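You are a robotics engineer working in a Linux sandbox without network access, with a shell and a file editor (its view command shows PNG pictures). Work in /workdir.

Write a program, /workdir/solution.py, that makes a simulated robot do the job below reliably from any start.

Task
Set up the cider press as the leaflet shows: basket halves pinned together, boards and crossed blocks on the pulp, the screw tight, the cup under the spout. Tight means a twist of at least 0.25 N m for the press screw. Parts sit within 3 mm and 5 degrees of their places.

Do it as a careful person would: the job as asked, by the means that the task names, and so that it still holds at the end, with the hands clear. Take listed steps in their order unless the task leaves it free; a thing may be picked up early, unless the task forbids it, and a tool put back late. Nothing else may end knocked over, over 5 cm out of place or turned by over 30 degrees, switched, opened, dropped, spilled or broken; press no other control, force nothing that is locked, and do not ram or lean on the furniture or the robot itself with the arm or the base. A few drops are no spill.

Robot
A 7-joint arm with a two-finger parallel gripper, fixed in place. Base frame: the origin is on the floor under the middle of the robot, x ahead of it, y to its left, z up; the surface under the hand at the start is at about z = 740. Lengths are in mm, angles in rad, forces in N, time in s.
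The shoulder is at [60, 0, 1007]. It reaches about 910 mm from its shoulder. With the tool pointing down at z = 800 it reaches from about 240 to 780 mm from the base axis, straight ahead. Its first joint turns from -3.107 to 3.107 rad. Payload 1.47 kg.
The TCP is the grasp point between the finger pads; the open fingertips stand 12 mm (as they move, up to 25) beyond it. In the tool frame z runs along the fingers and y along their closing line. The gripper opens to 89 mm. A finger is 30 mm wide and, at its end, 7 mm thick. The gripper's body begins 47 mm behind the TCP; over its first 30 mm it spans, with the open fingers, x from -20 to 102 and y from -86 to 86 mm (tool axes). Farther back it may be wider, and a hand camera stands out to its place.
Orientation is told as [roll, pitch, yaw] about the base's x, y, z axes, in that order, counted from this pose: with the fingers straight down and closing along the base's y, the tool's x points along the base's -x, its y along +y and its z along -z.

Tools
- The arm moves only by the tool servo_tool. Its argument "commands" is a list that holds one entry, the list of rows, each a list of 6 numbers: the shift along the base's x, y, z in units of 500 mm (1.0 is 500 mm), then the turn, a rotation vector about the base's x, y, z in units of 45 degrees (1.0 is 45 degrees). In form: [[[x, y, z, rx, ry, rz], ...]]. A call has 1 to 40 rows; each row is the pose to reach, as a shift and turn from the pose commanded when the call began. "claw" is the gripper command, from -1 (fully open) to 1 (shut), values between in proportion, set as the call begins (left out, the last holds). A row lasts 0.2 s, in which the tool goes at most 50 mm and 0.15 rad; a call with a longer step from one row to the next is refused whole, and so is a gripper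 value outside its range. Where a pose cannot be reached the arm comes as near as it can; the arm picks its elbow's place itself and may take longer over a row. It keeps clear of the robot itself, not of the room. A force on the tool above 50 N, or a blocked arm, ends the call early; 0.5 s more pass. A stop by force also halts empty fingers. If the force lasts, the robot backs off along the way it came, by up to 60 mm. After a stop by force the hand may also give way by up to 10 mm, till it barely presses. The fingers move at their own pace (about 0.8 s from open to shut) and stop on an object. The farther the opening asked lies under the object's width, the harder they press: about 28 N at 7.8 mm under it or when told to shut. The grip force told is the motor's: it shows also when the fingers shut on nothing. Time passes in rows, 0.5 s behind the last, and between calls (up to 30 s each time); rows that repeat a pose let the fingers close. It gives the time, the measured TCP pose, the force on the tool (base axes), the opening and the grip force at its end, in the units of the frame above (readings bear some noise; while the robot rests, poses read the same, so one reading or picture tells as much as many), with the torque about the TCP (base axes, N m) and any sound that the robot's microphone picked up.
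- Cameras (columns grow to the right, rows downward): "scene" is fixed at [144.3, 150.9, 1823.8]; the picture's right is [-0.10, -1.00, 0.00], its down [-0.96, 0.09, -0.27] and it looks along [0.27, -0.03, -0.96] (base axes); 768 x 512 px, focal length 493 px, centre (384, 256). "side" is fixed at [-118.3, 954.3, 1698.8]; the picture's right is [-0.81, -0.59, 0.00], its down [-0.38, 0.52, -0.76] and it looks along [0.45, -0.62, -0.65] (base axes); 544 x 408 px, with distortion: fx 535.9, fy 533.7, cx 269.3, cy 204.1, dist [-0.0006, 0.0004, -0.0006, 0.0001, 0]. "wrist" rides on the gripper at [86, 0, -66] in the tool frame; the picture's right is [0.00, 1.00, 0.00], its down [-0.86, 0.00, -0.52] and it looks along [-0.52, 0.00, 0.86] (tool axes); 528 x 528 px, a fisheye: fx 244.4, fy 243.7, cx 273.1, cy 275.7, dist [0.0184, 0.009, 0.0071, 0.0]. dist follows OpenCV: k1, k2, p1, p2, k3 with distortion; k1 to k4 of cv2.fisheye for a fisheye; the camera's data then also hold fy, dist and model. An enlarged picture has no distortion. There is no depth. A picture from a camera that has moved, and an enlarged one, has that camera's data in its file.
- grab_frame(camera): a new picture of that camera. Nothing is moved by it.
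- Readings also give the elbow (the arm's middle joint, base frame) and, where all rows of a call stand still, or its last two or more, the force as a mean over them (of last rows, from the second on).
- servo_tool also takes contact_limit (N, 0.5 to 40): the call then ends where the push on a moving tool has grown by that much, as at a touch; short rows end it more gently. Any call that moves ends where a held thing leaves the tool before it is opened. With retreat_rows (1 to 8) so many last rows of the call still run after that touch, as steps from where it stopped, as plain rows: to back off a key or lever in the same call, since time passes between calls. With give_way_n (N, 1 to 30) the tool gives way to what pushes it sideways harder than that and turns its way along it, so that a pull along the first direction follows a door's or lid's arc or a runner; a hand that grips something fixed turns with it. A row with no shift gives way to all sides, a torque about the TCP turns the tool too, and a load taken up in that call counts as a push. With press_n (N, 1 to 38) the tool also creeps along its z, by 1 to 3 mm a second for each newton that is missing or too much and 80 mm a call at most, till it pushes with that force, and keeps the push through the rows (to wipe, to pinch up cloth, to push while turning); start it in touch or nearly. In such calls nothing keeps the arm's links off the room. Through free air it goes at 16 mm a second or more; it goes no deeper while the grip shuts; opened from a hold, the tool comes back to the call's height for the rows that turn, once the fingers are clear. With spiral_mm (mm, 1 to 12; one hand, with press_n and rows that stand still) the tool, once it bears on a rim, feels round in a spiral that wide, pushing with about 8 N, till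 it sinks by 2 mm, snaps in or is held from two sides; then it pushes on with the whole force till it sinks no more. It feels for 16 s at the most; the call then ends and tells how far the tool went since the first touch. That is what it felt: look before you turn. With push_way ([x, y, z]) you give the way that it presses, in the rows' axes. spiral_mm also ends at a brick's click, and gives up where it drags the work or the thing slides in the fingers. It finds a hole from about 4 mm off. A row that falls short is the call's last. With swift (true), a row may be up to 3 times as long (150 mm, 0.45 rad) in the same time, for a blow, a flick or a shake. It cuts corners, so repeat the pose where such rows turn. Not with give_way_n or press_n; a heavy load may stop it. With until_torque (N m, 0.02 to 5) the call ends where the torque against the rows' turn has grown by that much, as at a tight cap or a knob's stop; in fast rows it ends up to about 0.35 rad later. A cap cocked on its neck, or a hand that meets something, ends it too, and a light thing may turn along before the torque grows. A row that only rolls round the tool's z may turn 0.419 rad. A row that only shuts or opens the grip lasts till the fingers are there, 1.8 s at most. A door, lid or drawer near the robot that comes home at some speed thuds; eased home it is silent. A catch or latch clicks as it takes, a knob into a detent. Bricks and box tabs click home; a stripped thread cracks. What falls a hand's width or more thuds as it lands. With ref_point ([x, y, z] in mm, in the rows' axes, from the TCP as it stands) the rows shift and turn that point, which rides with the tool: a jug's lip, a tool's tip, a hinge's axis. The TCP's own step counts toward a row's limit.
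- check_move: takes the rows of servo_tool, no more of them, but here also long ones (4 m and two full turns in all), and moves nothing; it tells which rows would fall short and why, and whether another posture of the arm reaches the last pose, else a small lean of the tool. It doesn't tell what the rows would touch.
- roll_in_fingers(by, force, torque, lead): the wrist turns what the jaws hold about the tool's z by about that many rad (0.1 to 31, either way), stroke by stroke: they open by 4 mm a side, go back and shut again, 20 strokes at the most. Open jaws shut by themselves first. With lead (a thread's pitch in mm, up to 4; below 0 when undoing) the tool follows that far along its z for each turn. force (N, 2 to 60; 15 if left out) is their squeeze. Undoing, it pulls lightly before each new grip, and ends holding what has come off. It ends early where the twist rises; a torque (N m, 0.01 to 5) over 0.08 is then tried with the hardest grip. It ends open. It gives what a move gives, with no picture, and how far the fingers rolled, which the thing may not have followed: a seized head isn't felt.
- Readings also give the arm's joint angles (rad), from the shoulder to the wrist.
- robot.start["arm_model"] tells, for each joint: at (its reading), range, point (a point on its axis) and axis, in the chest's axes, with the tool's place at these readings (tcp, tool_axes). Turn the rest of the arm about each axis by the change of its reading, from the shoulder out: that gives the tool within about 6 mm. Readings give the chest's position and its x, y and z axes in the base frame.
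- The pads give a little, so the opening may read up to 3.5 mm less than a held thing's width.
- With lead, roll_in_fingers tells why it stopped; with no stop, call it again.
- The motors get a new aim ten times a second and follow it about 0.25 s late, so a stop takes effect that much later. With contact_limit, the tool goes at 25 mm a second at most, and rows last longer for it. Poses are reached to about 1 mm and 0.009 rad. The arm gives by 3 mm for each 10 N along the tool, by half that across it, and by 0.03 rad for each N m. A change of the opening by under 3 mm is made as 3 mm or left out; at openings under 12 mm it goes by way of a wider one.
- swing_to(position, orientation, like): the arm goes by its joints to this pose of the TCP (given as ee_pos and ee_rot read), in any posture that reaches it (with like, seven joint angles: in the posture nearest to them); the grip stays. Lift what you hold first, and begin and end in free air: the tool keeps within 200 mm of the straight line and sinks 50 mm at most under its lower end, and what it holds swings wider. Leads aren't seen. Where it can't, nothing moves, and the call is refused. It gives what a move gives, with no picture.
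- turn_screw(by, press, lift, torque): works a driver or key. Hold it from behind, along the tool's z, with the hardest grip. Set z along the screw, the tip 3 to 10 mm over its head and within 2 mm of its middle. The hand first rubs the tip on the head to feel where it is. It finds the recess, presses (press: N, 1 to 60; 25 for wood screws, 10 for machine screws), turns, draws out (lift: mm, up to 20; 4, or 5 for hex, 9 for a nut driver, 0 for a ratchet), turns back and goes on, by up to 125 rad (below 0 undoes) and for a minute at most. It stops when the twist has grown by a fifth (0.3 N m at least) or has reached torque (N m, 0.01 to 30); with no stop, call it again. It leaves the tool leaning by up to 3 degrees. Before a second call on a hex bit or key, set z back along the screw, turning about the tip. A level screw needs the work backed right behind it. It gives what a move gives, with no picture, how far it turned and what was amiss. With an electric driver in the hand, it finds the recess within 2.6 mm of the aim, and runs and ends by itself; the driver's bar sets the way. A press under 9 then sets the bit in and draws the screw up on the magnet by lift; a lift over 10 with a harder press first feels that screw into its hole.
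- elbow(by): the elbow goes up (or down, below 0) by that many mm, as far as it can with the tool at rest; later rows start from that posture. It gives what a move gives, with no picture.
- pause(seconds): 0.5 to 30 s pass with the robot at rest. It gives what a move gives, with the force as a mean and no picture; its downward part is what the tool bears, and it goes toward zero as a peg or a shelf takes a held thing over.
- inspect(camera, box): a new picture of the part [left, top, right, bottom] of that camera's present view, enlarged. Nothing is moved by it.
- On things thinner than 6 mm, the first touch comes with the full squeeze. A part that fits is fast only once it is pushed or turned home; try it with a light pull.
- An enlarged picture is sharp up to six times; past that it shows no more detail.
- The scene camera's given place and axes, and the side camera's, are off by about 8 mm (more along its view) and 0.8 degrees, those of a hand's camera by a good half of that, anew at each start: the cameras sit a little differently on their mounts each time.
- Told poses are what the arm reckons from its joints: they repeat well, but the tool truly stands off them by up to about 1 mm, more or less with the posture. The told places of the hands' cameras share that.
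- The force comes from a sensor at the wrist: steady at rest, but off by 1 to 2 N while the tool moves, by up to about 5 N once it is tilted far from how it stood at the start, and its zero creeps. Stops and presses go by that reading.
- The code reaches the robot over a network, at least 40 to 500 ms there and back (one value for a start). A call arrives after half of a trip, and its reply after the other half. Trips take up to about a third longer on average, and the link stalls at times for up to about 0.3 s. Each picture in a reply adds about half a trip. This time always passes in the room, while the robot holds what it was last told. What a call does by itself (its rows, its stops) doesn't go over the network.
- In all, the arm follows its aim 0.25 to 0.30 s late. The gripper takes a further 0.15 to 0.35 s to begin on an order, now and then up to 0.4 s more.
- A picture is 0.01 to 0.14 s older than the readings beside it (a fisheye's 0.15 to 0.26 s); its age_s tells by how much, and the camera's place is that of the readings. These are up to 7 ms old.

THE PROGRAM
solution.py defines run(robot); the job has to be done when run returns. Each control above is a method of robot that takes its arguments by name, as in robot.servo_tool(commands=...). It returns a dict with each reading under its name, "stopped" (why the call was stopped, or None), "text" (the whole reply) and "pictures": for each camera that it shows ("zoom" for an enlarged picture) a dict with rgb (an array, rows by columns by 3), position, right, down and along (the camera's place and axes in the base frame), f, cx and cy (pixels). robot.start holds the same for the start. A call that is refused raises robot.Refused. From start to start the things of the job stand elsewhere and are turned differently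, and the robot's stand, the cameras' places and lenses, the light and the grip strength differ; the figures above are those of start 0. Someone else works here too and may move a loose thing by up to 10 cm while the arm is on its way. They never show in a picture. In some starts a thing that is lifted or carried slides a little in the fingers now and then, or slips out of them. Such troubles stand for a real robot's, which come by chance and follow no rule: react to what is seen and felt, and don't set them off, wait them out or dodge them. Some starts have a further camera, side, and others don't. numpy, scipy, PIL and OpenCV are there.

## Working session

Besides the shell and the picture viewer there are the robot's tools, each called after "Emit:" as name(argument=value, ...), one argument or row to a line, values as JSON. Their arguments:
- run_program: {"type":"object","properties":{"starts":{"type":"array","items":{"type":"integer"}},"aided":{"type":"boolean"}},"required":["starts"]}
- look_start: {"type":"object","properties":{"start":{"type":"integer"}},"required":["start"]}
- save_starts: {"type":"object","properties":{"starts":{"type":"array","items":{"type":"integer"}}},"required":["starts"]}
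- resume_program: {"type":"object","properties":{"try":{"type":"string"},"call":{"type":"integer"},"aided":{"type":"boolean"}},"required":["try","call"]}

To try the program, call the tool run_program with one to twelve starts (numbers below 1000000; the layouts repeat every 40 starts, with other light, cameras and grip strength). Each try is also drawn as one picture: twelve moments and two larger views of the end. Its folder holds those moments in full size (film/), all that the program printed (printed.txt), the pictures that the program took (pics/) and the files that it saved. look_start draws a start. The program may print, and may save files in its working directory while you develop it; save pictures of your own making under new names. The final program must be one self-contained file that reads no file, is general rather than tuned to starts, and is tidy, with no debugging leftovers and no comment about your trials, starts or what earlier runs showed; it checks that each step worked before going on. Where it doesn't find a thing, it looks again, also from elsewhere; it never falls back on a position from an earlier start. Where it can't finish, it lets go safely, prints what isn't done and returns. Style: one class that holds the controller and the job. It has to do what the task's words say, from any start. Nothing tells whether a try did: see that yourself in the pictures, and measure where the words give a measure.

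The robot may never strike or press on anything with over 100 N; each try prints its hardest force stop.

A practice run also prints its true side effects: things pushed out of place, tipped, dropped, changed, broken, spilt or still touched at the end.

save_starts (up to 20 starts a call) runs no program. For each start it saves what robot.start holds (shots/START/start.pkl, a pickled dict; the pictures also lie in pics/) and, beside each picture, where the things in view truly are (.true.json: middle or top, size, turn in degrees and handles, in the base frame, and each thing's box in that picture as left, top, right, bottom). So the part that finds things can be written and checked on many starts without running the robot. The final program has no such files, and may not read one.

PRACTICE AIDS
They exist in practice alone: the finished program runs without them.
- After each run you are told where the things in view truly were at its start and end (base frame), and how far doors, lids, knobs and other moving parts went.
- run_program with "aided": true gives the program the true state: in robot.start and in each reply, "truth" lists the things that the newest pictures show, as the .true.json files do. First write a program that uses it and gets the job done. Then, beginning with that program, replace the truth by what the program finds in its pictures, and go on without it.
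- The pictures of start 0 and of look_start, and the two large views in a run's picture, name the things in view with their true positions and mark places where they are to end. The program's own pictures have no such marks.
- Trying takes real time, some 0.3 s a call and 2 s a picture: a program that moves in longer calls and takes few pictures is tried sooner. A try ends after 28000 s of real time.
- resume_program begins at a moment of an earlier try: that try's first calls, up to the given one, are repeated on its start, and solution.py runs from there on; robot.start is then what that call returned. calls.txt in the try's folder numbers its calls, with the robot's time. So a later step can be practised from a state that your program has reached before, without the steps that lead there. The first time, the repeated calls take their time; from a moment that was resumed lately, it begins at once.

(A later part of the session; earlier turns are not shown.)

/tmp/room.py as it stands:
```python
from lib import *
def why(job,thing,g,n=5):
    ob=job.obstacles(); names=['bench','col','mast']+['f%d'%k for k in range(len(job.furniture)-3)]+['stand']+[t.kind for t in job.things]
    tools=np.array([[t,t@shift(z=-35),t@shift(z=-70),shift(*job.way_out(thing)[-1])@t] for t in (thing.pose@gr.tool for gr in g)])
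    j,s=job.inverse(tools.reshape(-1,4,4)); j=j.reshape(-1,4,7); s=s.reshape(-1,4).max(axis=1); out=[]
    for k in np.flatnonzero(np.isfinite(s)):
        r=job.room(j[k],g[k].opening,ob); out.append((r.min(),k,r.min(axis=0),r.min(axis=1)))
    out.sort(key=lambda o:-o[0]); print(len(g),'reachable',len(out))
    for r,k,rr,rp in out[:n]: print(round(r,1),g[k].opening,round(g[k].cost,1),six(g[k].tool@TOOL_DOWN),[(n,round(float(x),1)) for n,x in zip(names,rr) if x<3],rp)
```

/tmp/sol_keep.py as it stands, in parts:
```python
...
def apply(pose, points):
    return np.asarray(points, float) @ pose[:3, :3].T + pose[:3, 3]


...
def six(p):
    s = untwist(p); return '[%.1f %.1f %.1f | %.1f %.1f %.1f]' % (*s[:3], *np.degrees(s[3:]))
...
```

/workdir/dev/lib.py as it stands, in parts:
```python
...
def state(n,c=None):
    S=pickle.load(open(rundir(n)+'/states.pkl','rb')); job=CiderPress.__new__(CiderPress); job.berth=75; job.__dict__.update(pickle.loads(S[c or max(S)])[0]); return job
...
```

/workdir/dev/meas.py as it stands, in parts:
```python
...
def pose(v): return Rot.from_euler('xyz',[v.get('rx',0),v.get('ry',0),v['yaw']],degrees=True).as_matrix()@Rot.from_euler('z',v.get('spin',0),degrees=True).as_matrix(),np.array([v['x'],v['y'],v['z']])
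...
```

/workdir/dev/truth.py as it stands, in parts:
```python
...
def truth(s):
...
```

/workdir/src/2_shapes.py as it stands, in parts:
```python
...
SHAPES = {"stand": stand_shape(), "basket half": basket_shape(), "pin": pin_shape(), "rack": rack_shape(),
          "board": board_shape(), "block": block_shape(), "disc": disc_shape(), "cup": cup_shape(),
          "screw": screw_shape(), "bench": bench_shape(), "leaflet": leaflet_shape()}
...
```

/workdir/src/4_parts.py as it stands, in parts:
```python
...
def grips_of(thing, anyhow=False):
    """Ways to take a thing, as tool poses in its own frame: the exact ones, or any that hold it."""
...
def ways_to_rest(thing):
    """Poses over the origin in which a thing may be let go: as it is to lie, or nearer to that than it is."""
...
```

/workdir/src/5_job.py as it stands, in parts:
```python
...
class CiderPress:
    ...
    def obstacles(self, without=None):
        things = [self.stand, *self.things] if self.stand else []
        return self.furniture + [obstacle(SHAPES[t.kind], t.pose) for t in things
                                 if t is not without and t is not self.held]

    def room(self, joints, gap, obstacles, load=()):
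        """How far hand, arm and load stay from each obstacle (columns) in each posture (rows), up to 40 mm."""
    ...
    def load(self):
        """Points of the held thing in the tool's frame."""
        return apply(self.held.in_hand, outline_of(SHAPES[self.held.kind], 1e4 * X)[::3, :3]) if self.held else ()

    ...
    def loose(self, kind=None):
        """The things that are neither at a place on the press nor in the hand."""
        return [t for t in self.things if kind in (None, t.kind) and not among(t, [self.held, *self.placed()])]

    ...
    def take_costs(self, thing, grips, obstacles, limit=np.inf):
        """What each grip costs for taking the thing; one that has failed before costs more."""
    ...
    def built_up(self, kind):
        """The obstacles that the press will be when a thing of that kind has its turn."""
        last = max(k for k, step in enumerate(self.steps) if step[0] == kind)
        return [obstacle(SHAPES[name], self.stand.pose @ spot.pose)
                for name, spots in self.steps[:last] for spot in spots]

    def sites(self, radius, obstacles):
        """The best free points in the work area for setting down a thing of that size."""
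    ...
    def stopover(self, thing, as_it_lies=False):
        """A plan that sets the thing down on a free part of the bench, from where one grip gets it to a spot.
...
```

```bash
cd /workdir/dev; export OMP_NUM_THREADS=1; cat > /tmp/p.py <<'E'
exec(open('/tmp/room.py').read())
job=state('41_215',84); t=max(job.loose('board'),key=lambda t:t.pose[0,3])
for d in load('41_215'):
    L=[o for o in d['truth'] if o['name']=='leaflet']
    if L: print(L[0]['centre'],L[0]['yaw'],L[0].get('size')); break
print('model leaflet',job.furniture[4].middle, 'true',[(o['centre'],o['yaw']) for o in truth(15) if o['name']=='leaflet'])
g=grips_of(t,True); c=job.take_costs(t,g,job.obstacles()); print('finite',np.isfinite(c).sum(),c.min())
rests=ways_to_rest(t); pts=apply(rests[0],SHAPES['board'].edges[:,:3]); mid=(pts.min(0)+pts.max(0))/2*[1,1,0]
later=job.obstacles(t)+job.built_up('board'); print(len(rests),[s.round() for s in job.sites(norm((pts-mid)[:,:2],axis=1).max(),later)])
print(job.stopover(t).cost)
print('---- screw'); job=state('41_218',395); t=job.loose('screw')[0]; print(six(t.pose),apply(t.pose,[0,0,115]))
for b in (75,55):
    job.berth=b; why(job,t,grips_of(t),4); why(job,t,grips_of(t,True),3)
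E
PYTHONPATH=.:$PYTHONPATH python3 /tmp/p.py; for s in 55 95 135 175 58 98 138 178; do for d in ../runs/*_start$s; do [ -f $d/dbg.txt ] && echo $(basename $d) $(grep bench $d/dbg.txt | tail -1 | cut -c1-140); done; done
```

```text
[475.0, 779.0, 873.0] -45.0 [420.0, 193.0, 265.0]
model leaflet [640.61 646.1  873.  ] true []
finite 1 4.404477561320673
1 []
inf
---- screw
[443.5 -222.2 744.6 | -99.3 -14.3 119.1] [ 331.96 -207.53  768.37]
424 reachable 300
-5.9 22 5.8 [-3.3 -1.4 92.0 | 6.9 -32.6 23.2] [('bench', -1.1), ('f0', -5.7), ('screw', -5.9)] [-5.93 -5.74  0.27 -5.72]
-6.5 22 4.7 [-10.2 -4.5 87.1 | 6.9 -32.6 23.2] [('f0', -6.5), ('screw', -6.1)] [-6.49 -4.13 -0.5  -6.49]
-6.5 22 4.7 [-10.2 -4.5 87.1 | 44.7 9.4 -150.3] [('bench', -3.4), ('f0', -6.5), ('screw', -6.1)] [-6.49 -4.13 -0.5  -6.49]
-6.9 22 4.3 [-8.4 -3.7 84.1 | 6.9 -32.6 23.2] [('bench', 2.8), ('f0', -6.8), ('screw', -6.9)] [-6.86 -5.58 -0.8  -6.79]
2700 reachable 1866
-0.9 22 2.8 [-17.6 -10.2 81.1 | 11.0 -41.0 28.6] [('f0', -0.9), ('screw', 2.2)] [-0.88  2.2   9.08 -0.88]
-0.9 22 2.8 [-17.6 -10.2 81.1 | 54.3 14.5 -141.3] [('f0', -0.9), ('screw', 2.2)] [-0.88  2.2   9.08 -0.88]
-1.3 22 2.8 [-11.1 -19.3 51.0 | 57.5 -99.6 39.3] [('bench', -1.3), ('rack', -0.2)] [-1.33 12.33 19.62 15.27]
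424 reachable 300
-5.9 22 5.8 [-3.3 -1.4 92.0 | 6.9 -32.6 23.2] [('bench', -1.1), ('f0', -5.7), ('screw', -5.9)] [-5.93 -5.74  0.27 -5.72]
-6.5 22 4.7 [-10.2 -4.5 87.1 | 6.9 -32.6 23.2] [('f0', -6.5), ('screw', -6.1)] [-6.49 -4.13 -0.5  -6.49]
-6.5 22 4.7 [-10.2 -4.5 87.1 | 44.7 9.4 -150.3] [('bench', -3.4), ('f0', -6.5), ('screw', -6.1)] [-6.49 -4.13 -0.5  -6.49]
-6.9 22 4.3 [-8.4 -3.7 84.1 | 6.9 -32.6 23.2] [('bench', 2.8), ('f0', -6.8), ('screw', -6.9)] [-6.86 -5.58 -0.8  -6.79]
2700 reachable 1866
-0.9 22 2.8 [-17.6 -10.2 81.1 | 11.0 -41.0 28.6] [('f0', -0.9), ('screw', 2.2)] [-0.88  2.2   9.08 -0.88]
-0.9 22 2.8 [-17.6 -10.2 81.1 | 54.3 14.5 -141.3] [('f0', -0.9), ('screw', 2.2)] [-0.88  2.2   9.08 -0.88]
-1.3 22 2.8 [-11.1 -19.3 51.0 | 57.5 -99.6 39.3] [('bench', -1.3), ('rack', -0.2)] [-1.33 12.33 19.62 15.27]
027_start55 12 bench 0.43 [615.96 34.73 740.01 -0. 0. 0.78] leaflet 0.68 [570.01 404.56 -0. -0. -0. -0. ]
035_start95 15 bench 0.44 [521.98 -60.37 740.01 -0. -0. 0.79] leaflet 0.61 [709.89 437.08 -0.01 0. 0. -0.01]
027_start58 15 bench 0.42 [ 320.36 -256.92 740. -0. -0. -0. ] leaflet 0.55 [680.2 185.3 -0. 0. 0. -0. ]
030_start98 13 bench 0.45 [ 325.54 -261.86 740. -0. -0. 0. ] leaflet 0.48 [670.92 237.8 -0.01 0. 0. -0.06]
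032_start138 15 bench 0.43 [ 318.56 -256.99 740.01 0. 0. -0.01] leaflet 0.55 [676.39 361.65 0. 0. -0. -0.05]
```

```bash
cd /workdir; wc -l src/*.py; ls runs | tail -8; grep -n "def " src/*.py | awk -F: '{print $1":"$2":"$3}' | sed 's/src\///' | cut -c1-110
```

```text
    76 src/1_geo.py
   258 src/2_shapes.py
   291 src/3_vision.py
   263 src/4_parts.py
  1264 src/5_job.py
  2152 total
040_start219
040_start220
040_start221
040_start222
040_start223
040_start224
041_start215
041_start218
1_geo.py:28:def pose_of(rotation, position=(0, 0, 0))
1_geo.py:34:def shift(x=0.0, y=0.0, z=0.0)
1_geo.py:38:def turn(vector)
1_geo.py:42:def twist(six)
1_geo.py:47:def untwist(pose)
1_geo.py:51:def apply(pose, points)
1_geo.py:55:def between(a, b, share)
1_geo.py:60:def apart(a, b)
1_geo.py:66:def unit(vectors)
1_geo.py:70:def ramp(value, zero, one)
2_shapes.py:11:def shape(edges=(), solids=(), shafts=(), skin=(), corners=())
2_shapes.py:16:def joined(*shapes)
2_shapes.py:21:def moved(pose, form)
2_shapes.py:29:def points_of(form)
2_shapes.py:33:def stroke(a, b, change=ANY, step=3.0)
2_shapes.py:40:def rim(radius, count, start=0.0, end=2 * pi)
2_shapes.py:45:def arc(radius, z, change=ANY, start=0.0, end=2 * pi)
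2_shapes.py:51:def oblong(x0, x1, y0, y1)
2_shapes.py:55:def paint(outline, z, colour)
2_shapes.py:59:def hull(points)
2_shapes.py:65:def solid(outline, z0, z1)
2_shapes.py:69:def box(x0, x1, y0, y1, z0, z1, colour=None, step=3.0)
2_shapes.py:83:def rounded(x0, x1, y0, y1, z0, z1, radius)
2_shapes.py:91:def drum(radius, z0, z1)
2_shapes.py:96:def around(form, angles)
2_shapes.py:100:def stand_shape()
2_shapes.py:118:def basket_shape()
2_shapes.py:125:def pin_shape()
2_shapes.py:133:def pin_top_shape()
2_shapes.py:140:def rack_shape()
2_shapes.py:144:def board_shape()
2_shapes.py:156:def block_shape()
2_shapes.py:162:def disc_shape()
2_shapes.py:167:def cup_shape()
2_shapes.py:175:def screw_shape()
2_shapes.py:186:def bench_shape()
2_shapes.py:193:def leaflet_shape()
2_shapes.py:202:def fingertip(gap)
2_shapes.py:208:def hand_shape(gap)
2_shapes.py:232:def depth_outside(points, solids)
2_shapes.py:238:def hidden(points, eye, solids)
3_vision.py:13:def view_of(picture, correction=np.eye(4))
3_vision.py:26:def grey_of(tones)
3_vision.py:33:def project(view, points)
3_vision.py:42:def in_picture(view, pixels)
3_vision.py:47:def sample(image, pixels)
3_vision.py:52:def blurred(view, step)
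3_vision.py:60:def colours(view, pixels)
3_vision.py:69:def outline_of(form, eye)
3_vision.py:83:def visible_edges(view, form, pose, others)
3_vision.py:94:def scan(view, edges, pose, reach)
3_vision.py:116:def nearest_edges(scanned)
3_vision.py:128:def leverage(scanned, frame)
3_vision.py:134:def solve(rows, offsets, weights, play, drift, tolerance)
3_vision.py:144:def best_twist(scans, frame, play, reach)
3_vision.py:165:def fit(form, pose, views, others=(), play=ON_SURFACE, reach=6.0, frame=None)
3_vision.py:196:def colour_match(form, pose, views, others)
3_vision.py:210:def uncovered(view, bodies=())
3_vision.py:218:def edge_map(view)
3_vision.py:222:def novelties(view, earlier, explained)
3_vision.py:235:def sightings(form, view, middle, half, yaws=(0, 2 * pi), cell=2.5, count=6)
3_vision.py:252:    def layer(z)
3_vision.py:260:    def strength(z, sector, change)
3_vision.py:267:    def summed(maps, points)
3_vision.py:273:    def level(z)
4_parts.py:4:def pinches(point, heading, width, floor=None, leans=(0, 15, 30, 45), cost=0.0, plays=(10, 6))
4_parts.py:18:def grips_around(pose, point, closing, width, cost=0.0, depths=(-2, 3, 9, 15), play=11)
4_parts.py:31:def grips_of(thing, anyhow=False)
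4_parts.py:69:def upright(pose)
4_parts.py:73:def toppled(thing)
4_parts.py:77:def flat_view(tools)
4_parts.py:82:def prong_side(grip)
4_parts.py:87:def place(x, y, z, yaw=0.0)
4_parts.py:91:def spins(count)
4_parts.py:95:def among(thing, things)
4_parts.py:99:def extent(thing)
4_parts.py:103:def inside_of(form)
4_parts.py:109:def clearance(thing, other)
4_parts.py:113:def likeness(kind, found)
4_parts.py:122:def idle_turn(thing, pose)
4_parts.py:127:def displacement(thing, pose)
4_parts.py:188:def leaflet_steps()
4_parts.py:200:def obstacle(form, pose)
4_parts.py:207:def resting(kind, up)
4_parts.py:213:def leaned(kind, pose, tilt)
4_parts.py:220:def directions(kind)
4_parts.py:229:def ways_to_rest(thing)
4_parts.py:244:def settled(kind, pose)
4_parts.py:255:def paced(poses, step)
5_job.py:5:    def __init__(self, robot)
5_job.py:42:    def forward(self, joints)
5_job.py:54:    def inverse(self, tools)
5_job.py:79:    def bearing(self, point)
5_job.py:82:    def within_reach(self, tool, fold=2.85)
5_job.py:92:    def obstacles(self, without=None)
5_job.py:97:    def room(self, joints, gap, obstacles, load=())
5_job.py:119:    def note(self, reply)
5_job.py:138:    def follow(self, poses, **options)
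5_job.py:150:    def line(self, goal, step=20.0, **options)
5_job.py:153:    def set_opening(self, opening)
5_job.py:158:    def stops_above(self, tool, height, inward)
5_job.py:169:    def load(self)
5_job.py:173:    def routes(self, goal, first, last)
5_job.py:200:    def route(self, goal)
5_job.py:209:    def travel(self, goal)
5_job.py:220:    def right_elbow(self)
5_job.py:236:    def swing(self, tool)
5_job.py:245:    def frame_around(self, points)
5_job.py:251:    def picture(self, corners=None)
5_job.py:267:    def look_at(self, points)
5_job.py:272:    def look(self, *things)
5_job.py:275:    def close_ups(self, view, thing)
5_job.py:284:    def with_room(self, wanted, least)
5_job.py:295:    def vantage(self, point, yaw, slant, distance)
5_job.py:300:    def solids(self, near, without=())
5_job.py:305:    def best_fit(self, form, starts, views, favour=0.0, **options)
5_job.py:310:    def find_stand(self, views)
5_job.py:319:    def calibrate(self, views)
5_job.py:348:    def find_furniture(self, view)
5_job.py:366:    def vacant(self, kind, pose)
5_job.py:372:    def candidates(self, kind, view, middle)
5_job.py:385:    def refit(self, kind, pose, views, reach=6.0, without=(), rise=0.02, shapes=SHAPES)
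5_job.py:398:    def missing(self)
5_job.py:401:    def in_sight(self, thing, view)
5_job.py:409:    def check_loose(self, view, middle, radius)
5_job.py:425:    def forget(self, things)
5_job.py:433:    def spots(self, kind=None)
5_job.py:436:    def placed(self)
5_job.py:439:    def loose(self, kind=None)
5_job.py:443:    def spot_missing(self, view, point)
5_job.py:456:    def accept(self, kind, found, least, eye=None)
5_job.py:467:    def look_again(self)
5_job.py:479:    def follow_hunches(self)
5_job.py:491:    def search(self, point, yaw)
5_job.py:499:    def lookouts(self)
5_job.py:506:    def remember(self, name, view)
5_job.py:511:    def identify(self, kind, views, point)
5_job.py:526:    def examine(self, points)
5_job.py:542:    def perches(self, ground, eye)
5_job.py:549:    def on_bench(self, ground)
5_job.py:553:    def changes(self, earlier)
5_job.py:564:    def find_missing(self, near)
5_job.py:585:    def survey(self)
5_job.py:617:    def mark_work_area(self)
5_job.py:626:    def fit_stand(self, view)
5_job.py:632:    def check_stand(self, view)
5_job.py:640:    def follow_stand(self, wide)
5_job.py:653:    def note_pushed(self, change)
5_job.py:657:    def review(self)
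5_job.py:676:    def track_askew(self, thing, view)
5_job.py:685:    def track(self, thing, view, reach=6.0, rise=0.02)
5_job.py:695:    def between_pads(self)
5_job.py:699:    def track_gripped(self, thing)
5_job.py:707:    def track_held(self)
5_job.py:723:    def grip_costs(self, grips, paths, gaps, obstacles, limit)
5_job.py:742:    def way_out(self, thing)
5_job.py:749:    def ways_in(self, kind, spot=None)
5_job.py:758:    def take_costs(self, thing, grips, obstacles, limit=np.inf)
5_job.py:768:    def best_put(self, thing, grips, costs, targets, ways, spot=None)
5_job.py:799:    def plans(self, thing, spots, obstacles=None)
5_job.py:811:    def place_for(self, thing, spot)
5_job.py:818:    def sits_at(self, thing, spot)
5_job.py:824:    def is_off(self, spot)
5_job.py:831:    def nudge(self, spot)
5_job.py:837:    def built_up(self, kind)
5_job.py:843:    def sites(self, radius, obstacles)
5_job.py:857:    def stopover(self, thing, as_it_lies=False)
5_job.py:892:    def choose(self, kind, spots)
5_job.py:928:    def walled_in(self, thing)
5_job.py:933:    def plan_ahead(self)
5_job.py:946:    def rim_grip(self, toward)
5_job.py:956:    def draw_stand_in(self)
5_job.py:977:    def take(self, plan)
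5_job.py:983:        def before_grip(back)
5_job.py:1013:    def carry(self, poses, step, limit)
5_job.py:1018:    def lower(self, plan, attempt)
5_job.py:1027:    def tip_in(self, plan, attempt)
5_job.py:1032:        def tipped(outward, height, lean)
5_job.py:1043:    def insert_pin(self, plan, attempt)
5_job.py:1066:        def prong(side, height, lean)
5_job.py:1077:    def put(self, plan)
5_job.py:1109:    def release(self, opening)
5_job.py:1113:    def carry_out(self, plan)
5_job.py:1128:    def tip_height(self, screw)
5_job.py:1133:    def track_turned(self, screw, view)
5_job.py:1143:    def tighten(self, screw)
5_job.py:1166:    def let_go(self)
5_job.py:1173:    def back_off(self)
5_job.py:1191:    def begun(self)
5_job.py:1195:    def next_step(self)
5_job.py:1222:    def recover(self, again)
5_job.py:1230:    def undone(self)
5_job.py:1235:    def run(self)
5_job.py:1253:    def give_up(self, trouble)
5_job.py:1262:def run(robot)
```

```bash
cd /workdir; sed -n 92,118p src/5_job.py; echo ...; sed -n 300,365p src/5_job.py; echo ...; sed -n 585,625p src/5_job.py; echo ...; sed -n 186,201p src/2_shapes.py
```

```text
    def obstacles(self, without=None):
        things = [self.stand, *self.things] if self.stand else []
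        return self.furniture + [obstacle(SHAPES[t.kind], t.pose) for t in things
                                 if t is not without and t is not self.held]

    def room(self, joints, gap, obstacles, load=()):
        """How far hand, arm and load stay from each obstacle (columns) in each posture (rows), up to 40 mm."""
        tools, axles, _ = self.forward(joints)
        hand = hand_shape(round(gap))
        carried = np.vstack([hand.points, np.reshape(load, (-1, 3)), [[0, 0, -190], [0, 0, -250]]])
        forearm = axles[:, 3:4] + np.linspace(0, 1, 6)[:, None] * (axles[:, 4:5] - axles[:, 3:4])
        points = np.hstack([carried @ tools[:, :3, :3].transpose(0, 2, 1) + tools[:, None, :3, 3], forearm])
        margins = np.r_[hand.margins, np.zeros(len(load)), 55, 60, np.full(6, self.berth)]
        room = np.full((len(joints), len(obstacles)), 40.0)
        points = points.astype(np.float32)
        squares = (points ** 2).sum(axis=2)
        for column, body in enumerate(obstacles):
            distances = squares - points @ np.float32(2 * body.middle) + np.float32(body.middle @ body.middle)
            distances[:, -6:] += 1e9 * (body is self.mast)  # the arm keeps its links off the mast by itself
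            rows, near = np.nonzero(distances < np.float32(body.radius + margins + 40) ** 2)
            for first in range(0, len(rows), 20000):
                r, n = rows[first:first + 20000], near[first:first + 20000]
                np.minimum.at(room[:, column], r, depth_outside(points[r, n], body.solids) - margins[n])
        return room

    # ------------------------------------------------------------ moving

...
    def solids(self, near, without=()):
        """The solids of the things around a pose, which may hide what stands there."""
        return [planes @ inv(t.pose) for t in [self.stand, *self.things]
                if not among(t, without) and apart(t.pose, near)[0] < 330 for planes in SHAPES[t.kind].solids]

    def best_fit(self, form, starts, views, favour=0.0, **options):
        """The best of the fits from those poses; the first is ahead by the favour."""
        fits = [fit(form, pose, views, **options) for pose in starts]
        return max(fits, key=lambda found: found.quality + favour * (found is fits[0]), default=Record(quality=0.0))

    def find_stand(self, views):
        middle = self.base + [390, 150, 0]
        found = max((self.best_fit(SHAPES["stand"], sightings(SHAPES["stand"], view, middle, 600, cell=5, count=3),
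                                   [view], reach=10) for view in views), key=lambda found: found.quality)
        dbg("stand", found.quality)  #D
        if found.quality > 0.35:
            self.stand = Record(kind="stand", pose=found.pose)
        return found.quality > 0.35

    def calibrate(self, views):
        """Finds how the camera truly sits on the hand, from views of the stand."""
        form, play = SHAPES["stand"], np.r_[ON_SURFACE, 6, 6, 6, 0.02, 0.02, 0.02]
        singles = [fit(form, self.stand.pose, [view], reach=10) for view in views]
        scans = [scan(v, visible_edges(v, form, s.pose, []), s.pose, 1.5) for v, s in zip(views, singles)]
        start, drift = self.stand.pose, np.r_[np.zeros(6), untwist(self.correction)]
        frame = shift(*start[:3, 3])
        for width in (None, None, 3.0, 2.0, 1.5, 1.0, 1.0):
            rows, offsets, weights = [], [], []
            for view, single, scanned in zip(views, singles, scans):
                if width:
                    scanned = scan(view, visible_edges(view, form, self.stand.pose, []), self.stand.pose, width)
                    offset, weight = nearest_edges(scanned)
                else:
                    seen = apply(view.pose @ inv(view.told @ self.correction), scanned.points)
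                    modelled = apply(self.stand.pose @ inv(single.pose), scanned.points)
                    offset, weight = ((seen - modelled) * scanned.normals).sum(axis=1), np.ones(len(seen))
                rows.append(np.c_[leverage(scanned, frame), -leverage(scanned, view.pose)])
                offsets.append(offset)
                weights.append(weight)
            drift += solve(np.vstack(rows), np.hstack(offsets), np.hstack(weights), play, drift, (width or 15) / 3)
            self.stand.pose = frame @ twist(drift[:6]) @ inv(frame) @ start
            for view in views:
                view.pose = view.told @ twist(drift[6:])
        self.correction = twist(drift[6:])
        shares = [np.mean(np.abs(offset) < 0.6) for offset in offsets]
        dbg("calibration", drift[6:9], drift[9:] * 1000, np.array(shares), np.array([s.quality for s in singles]))  #D
        return min(shares) > 0.5

    def find_furniture(self, view):
        """Finds the bench, and with it the wall at its end, and the leaflets that stand on it."""
        middle, spout = self.stand.pose[:3, 3], self.stand.pose[:3, 0]
        self.ahead = ahead = spout * np.sign(spout @ (middle - self.base))
        self.open_air = middle - 100 * ahead
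        del self.furniture[3:]
        yaw = np.arctan2(ahead[1], ahead[0])
        form, corner = SHAPES["bench"], middle - 300 * ahead - 450 * np.cross(Z, ahead)
        bench = self.best_fit(form, sightings(form, view, corner, 250, (yaw - 0.3, yaw + 0.3), 5), [view], reach=8)
        if bench.quality > 0.25:
            self.furniture.append(obstacle(box(-200, 900, -300, -12, 0, 1200, step=300), bench.pose))
        form = SHAPES["leaflet"]
        starts = sightings(form, view, middle + 170 * ahead, 260, (yaw - 0.4, yaw + 0.4), 5)
        leaflet = self.best_fit(form, [p for p in starts if (p[:3, 3] - middle) @ ahead > 60], [view], reach=8)
        if leaflet.quality > 0.3:
            self.furniture += [obstacle(form, leaflet.pose @ shift(y=y)) for y in (0, 440)]
        dbg("bench", bench.quality, untwist(bench.pose), "leaflet", leaflet.quality, untwist(inv(bench.pose) @ leaflet.pose))  #D

...
    def survey(self):
        """Finds the stand, the camera's true place, the furniture and all parts."""
        if not self.find_stand([view_of(p) for name, p in self.robot.start["pictures"].items() if name != "side"]):
            for bearing in (0.0, 0.8, -0.5, 1.4):
                self.travel(self.vantage(apply(turn(bearing * Z), [500, 0, BENCH_Z]), pi / 2, 0, 480))
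                if self.find_stand([self.picture()]):
                    break
            else:
                raise Setback("the press stand was not found")
        for _ in range(3):
            self.travel(self.vantage(self.stand.pose[:3, 3], pi / 2, 0, 470))
            wide = self.picture()
            self.find_stand([wide])
            self.find_furniture(wide)
            close = [self.look(self.stand)]
            for yaw, slant, distance in ((1.0, 0.6, 300), (pi, 0.6, 300), (-1.0, 0.6, 300), (-pi / 2, 0, 330)):
                self.travel(self.vantage(apply(self.stand.pose, [0, 0, 100]), yaw, slant, distance))
                close.append(self.look(self.stand))
            if self.calibrate(close):
                break
        wide.pose = wide.told @ self.correction
        self.find_furniture(wide)
        self.remember("press", wide)
        for number, lookout in enumerate(self.lookouts()):
            if number < 2 or self.missing():
                self.remember(number, self.search(*lookout))
            if number:
                self.look_again()
        self.follow_hunches()
        self.mark_work_area()
        self.plan_ahead()

    def mark_work_area(self):
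        """The part of the bench that the press's things span, and the border beyond which other things lie."""
        points = np.vstack([apply(t.pose, SHAPES[t.kind].edges[::5, :3]) for t in [self.stand, *self.things]
                            if t.kind != "screw"])
        self.work_area = solid(points[:, :2], 0, 2000).solids[0]
        left = np.cross(Z, self.ahead)
        self.border = np.r_[left, -10 - (points @ left).max()]
        self.front = (points @ self.ahead).min() - 100

...
def bench_shape():
    """Origin at the front corner by the wall, x away from the robot, y along the front edge."""
    seams = [stroke([x + side, 500 + 480 * side, 0], [x + side, 500 - 480 * side, 0], BRIGHTER, 30)
             for x in (135, 270, 405, 541) for side in (-1.0, 1.0)]
    return joined(*seams, stroke([0, 1000, 0], [0, 0, 0], ANY, 14), stroke([0, 0, 0], [670, 0, 0], BRIGHTER, 10))


def leaflet_shape():
    """Origin under the right end of the printed face's foot, x away from the reader."""
    face = joined(stroke([0, 0, 0], [300, 0, 0], DARKER, 8), stroke([0, 420, 0], [0, 0, 0], DARKER, 8),
                  stroke([300, 420, 0], [0, 420, 0], DARKER, 16),
                  paint([(x, y) for x in (5, 60, 120) for y in (5, 415)] + [(5, 100), (5, 210), (5, 320)], 0, PALE))
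    return joined(moved(turn(-pi / 3 * Y), face),
                  hull([[x, y, z] for x, z in ((0, 0), (154, 266), (230, 0)) for y in (0, 420)]))
```

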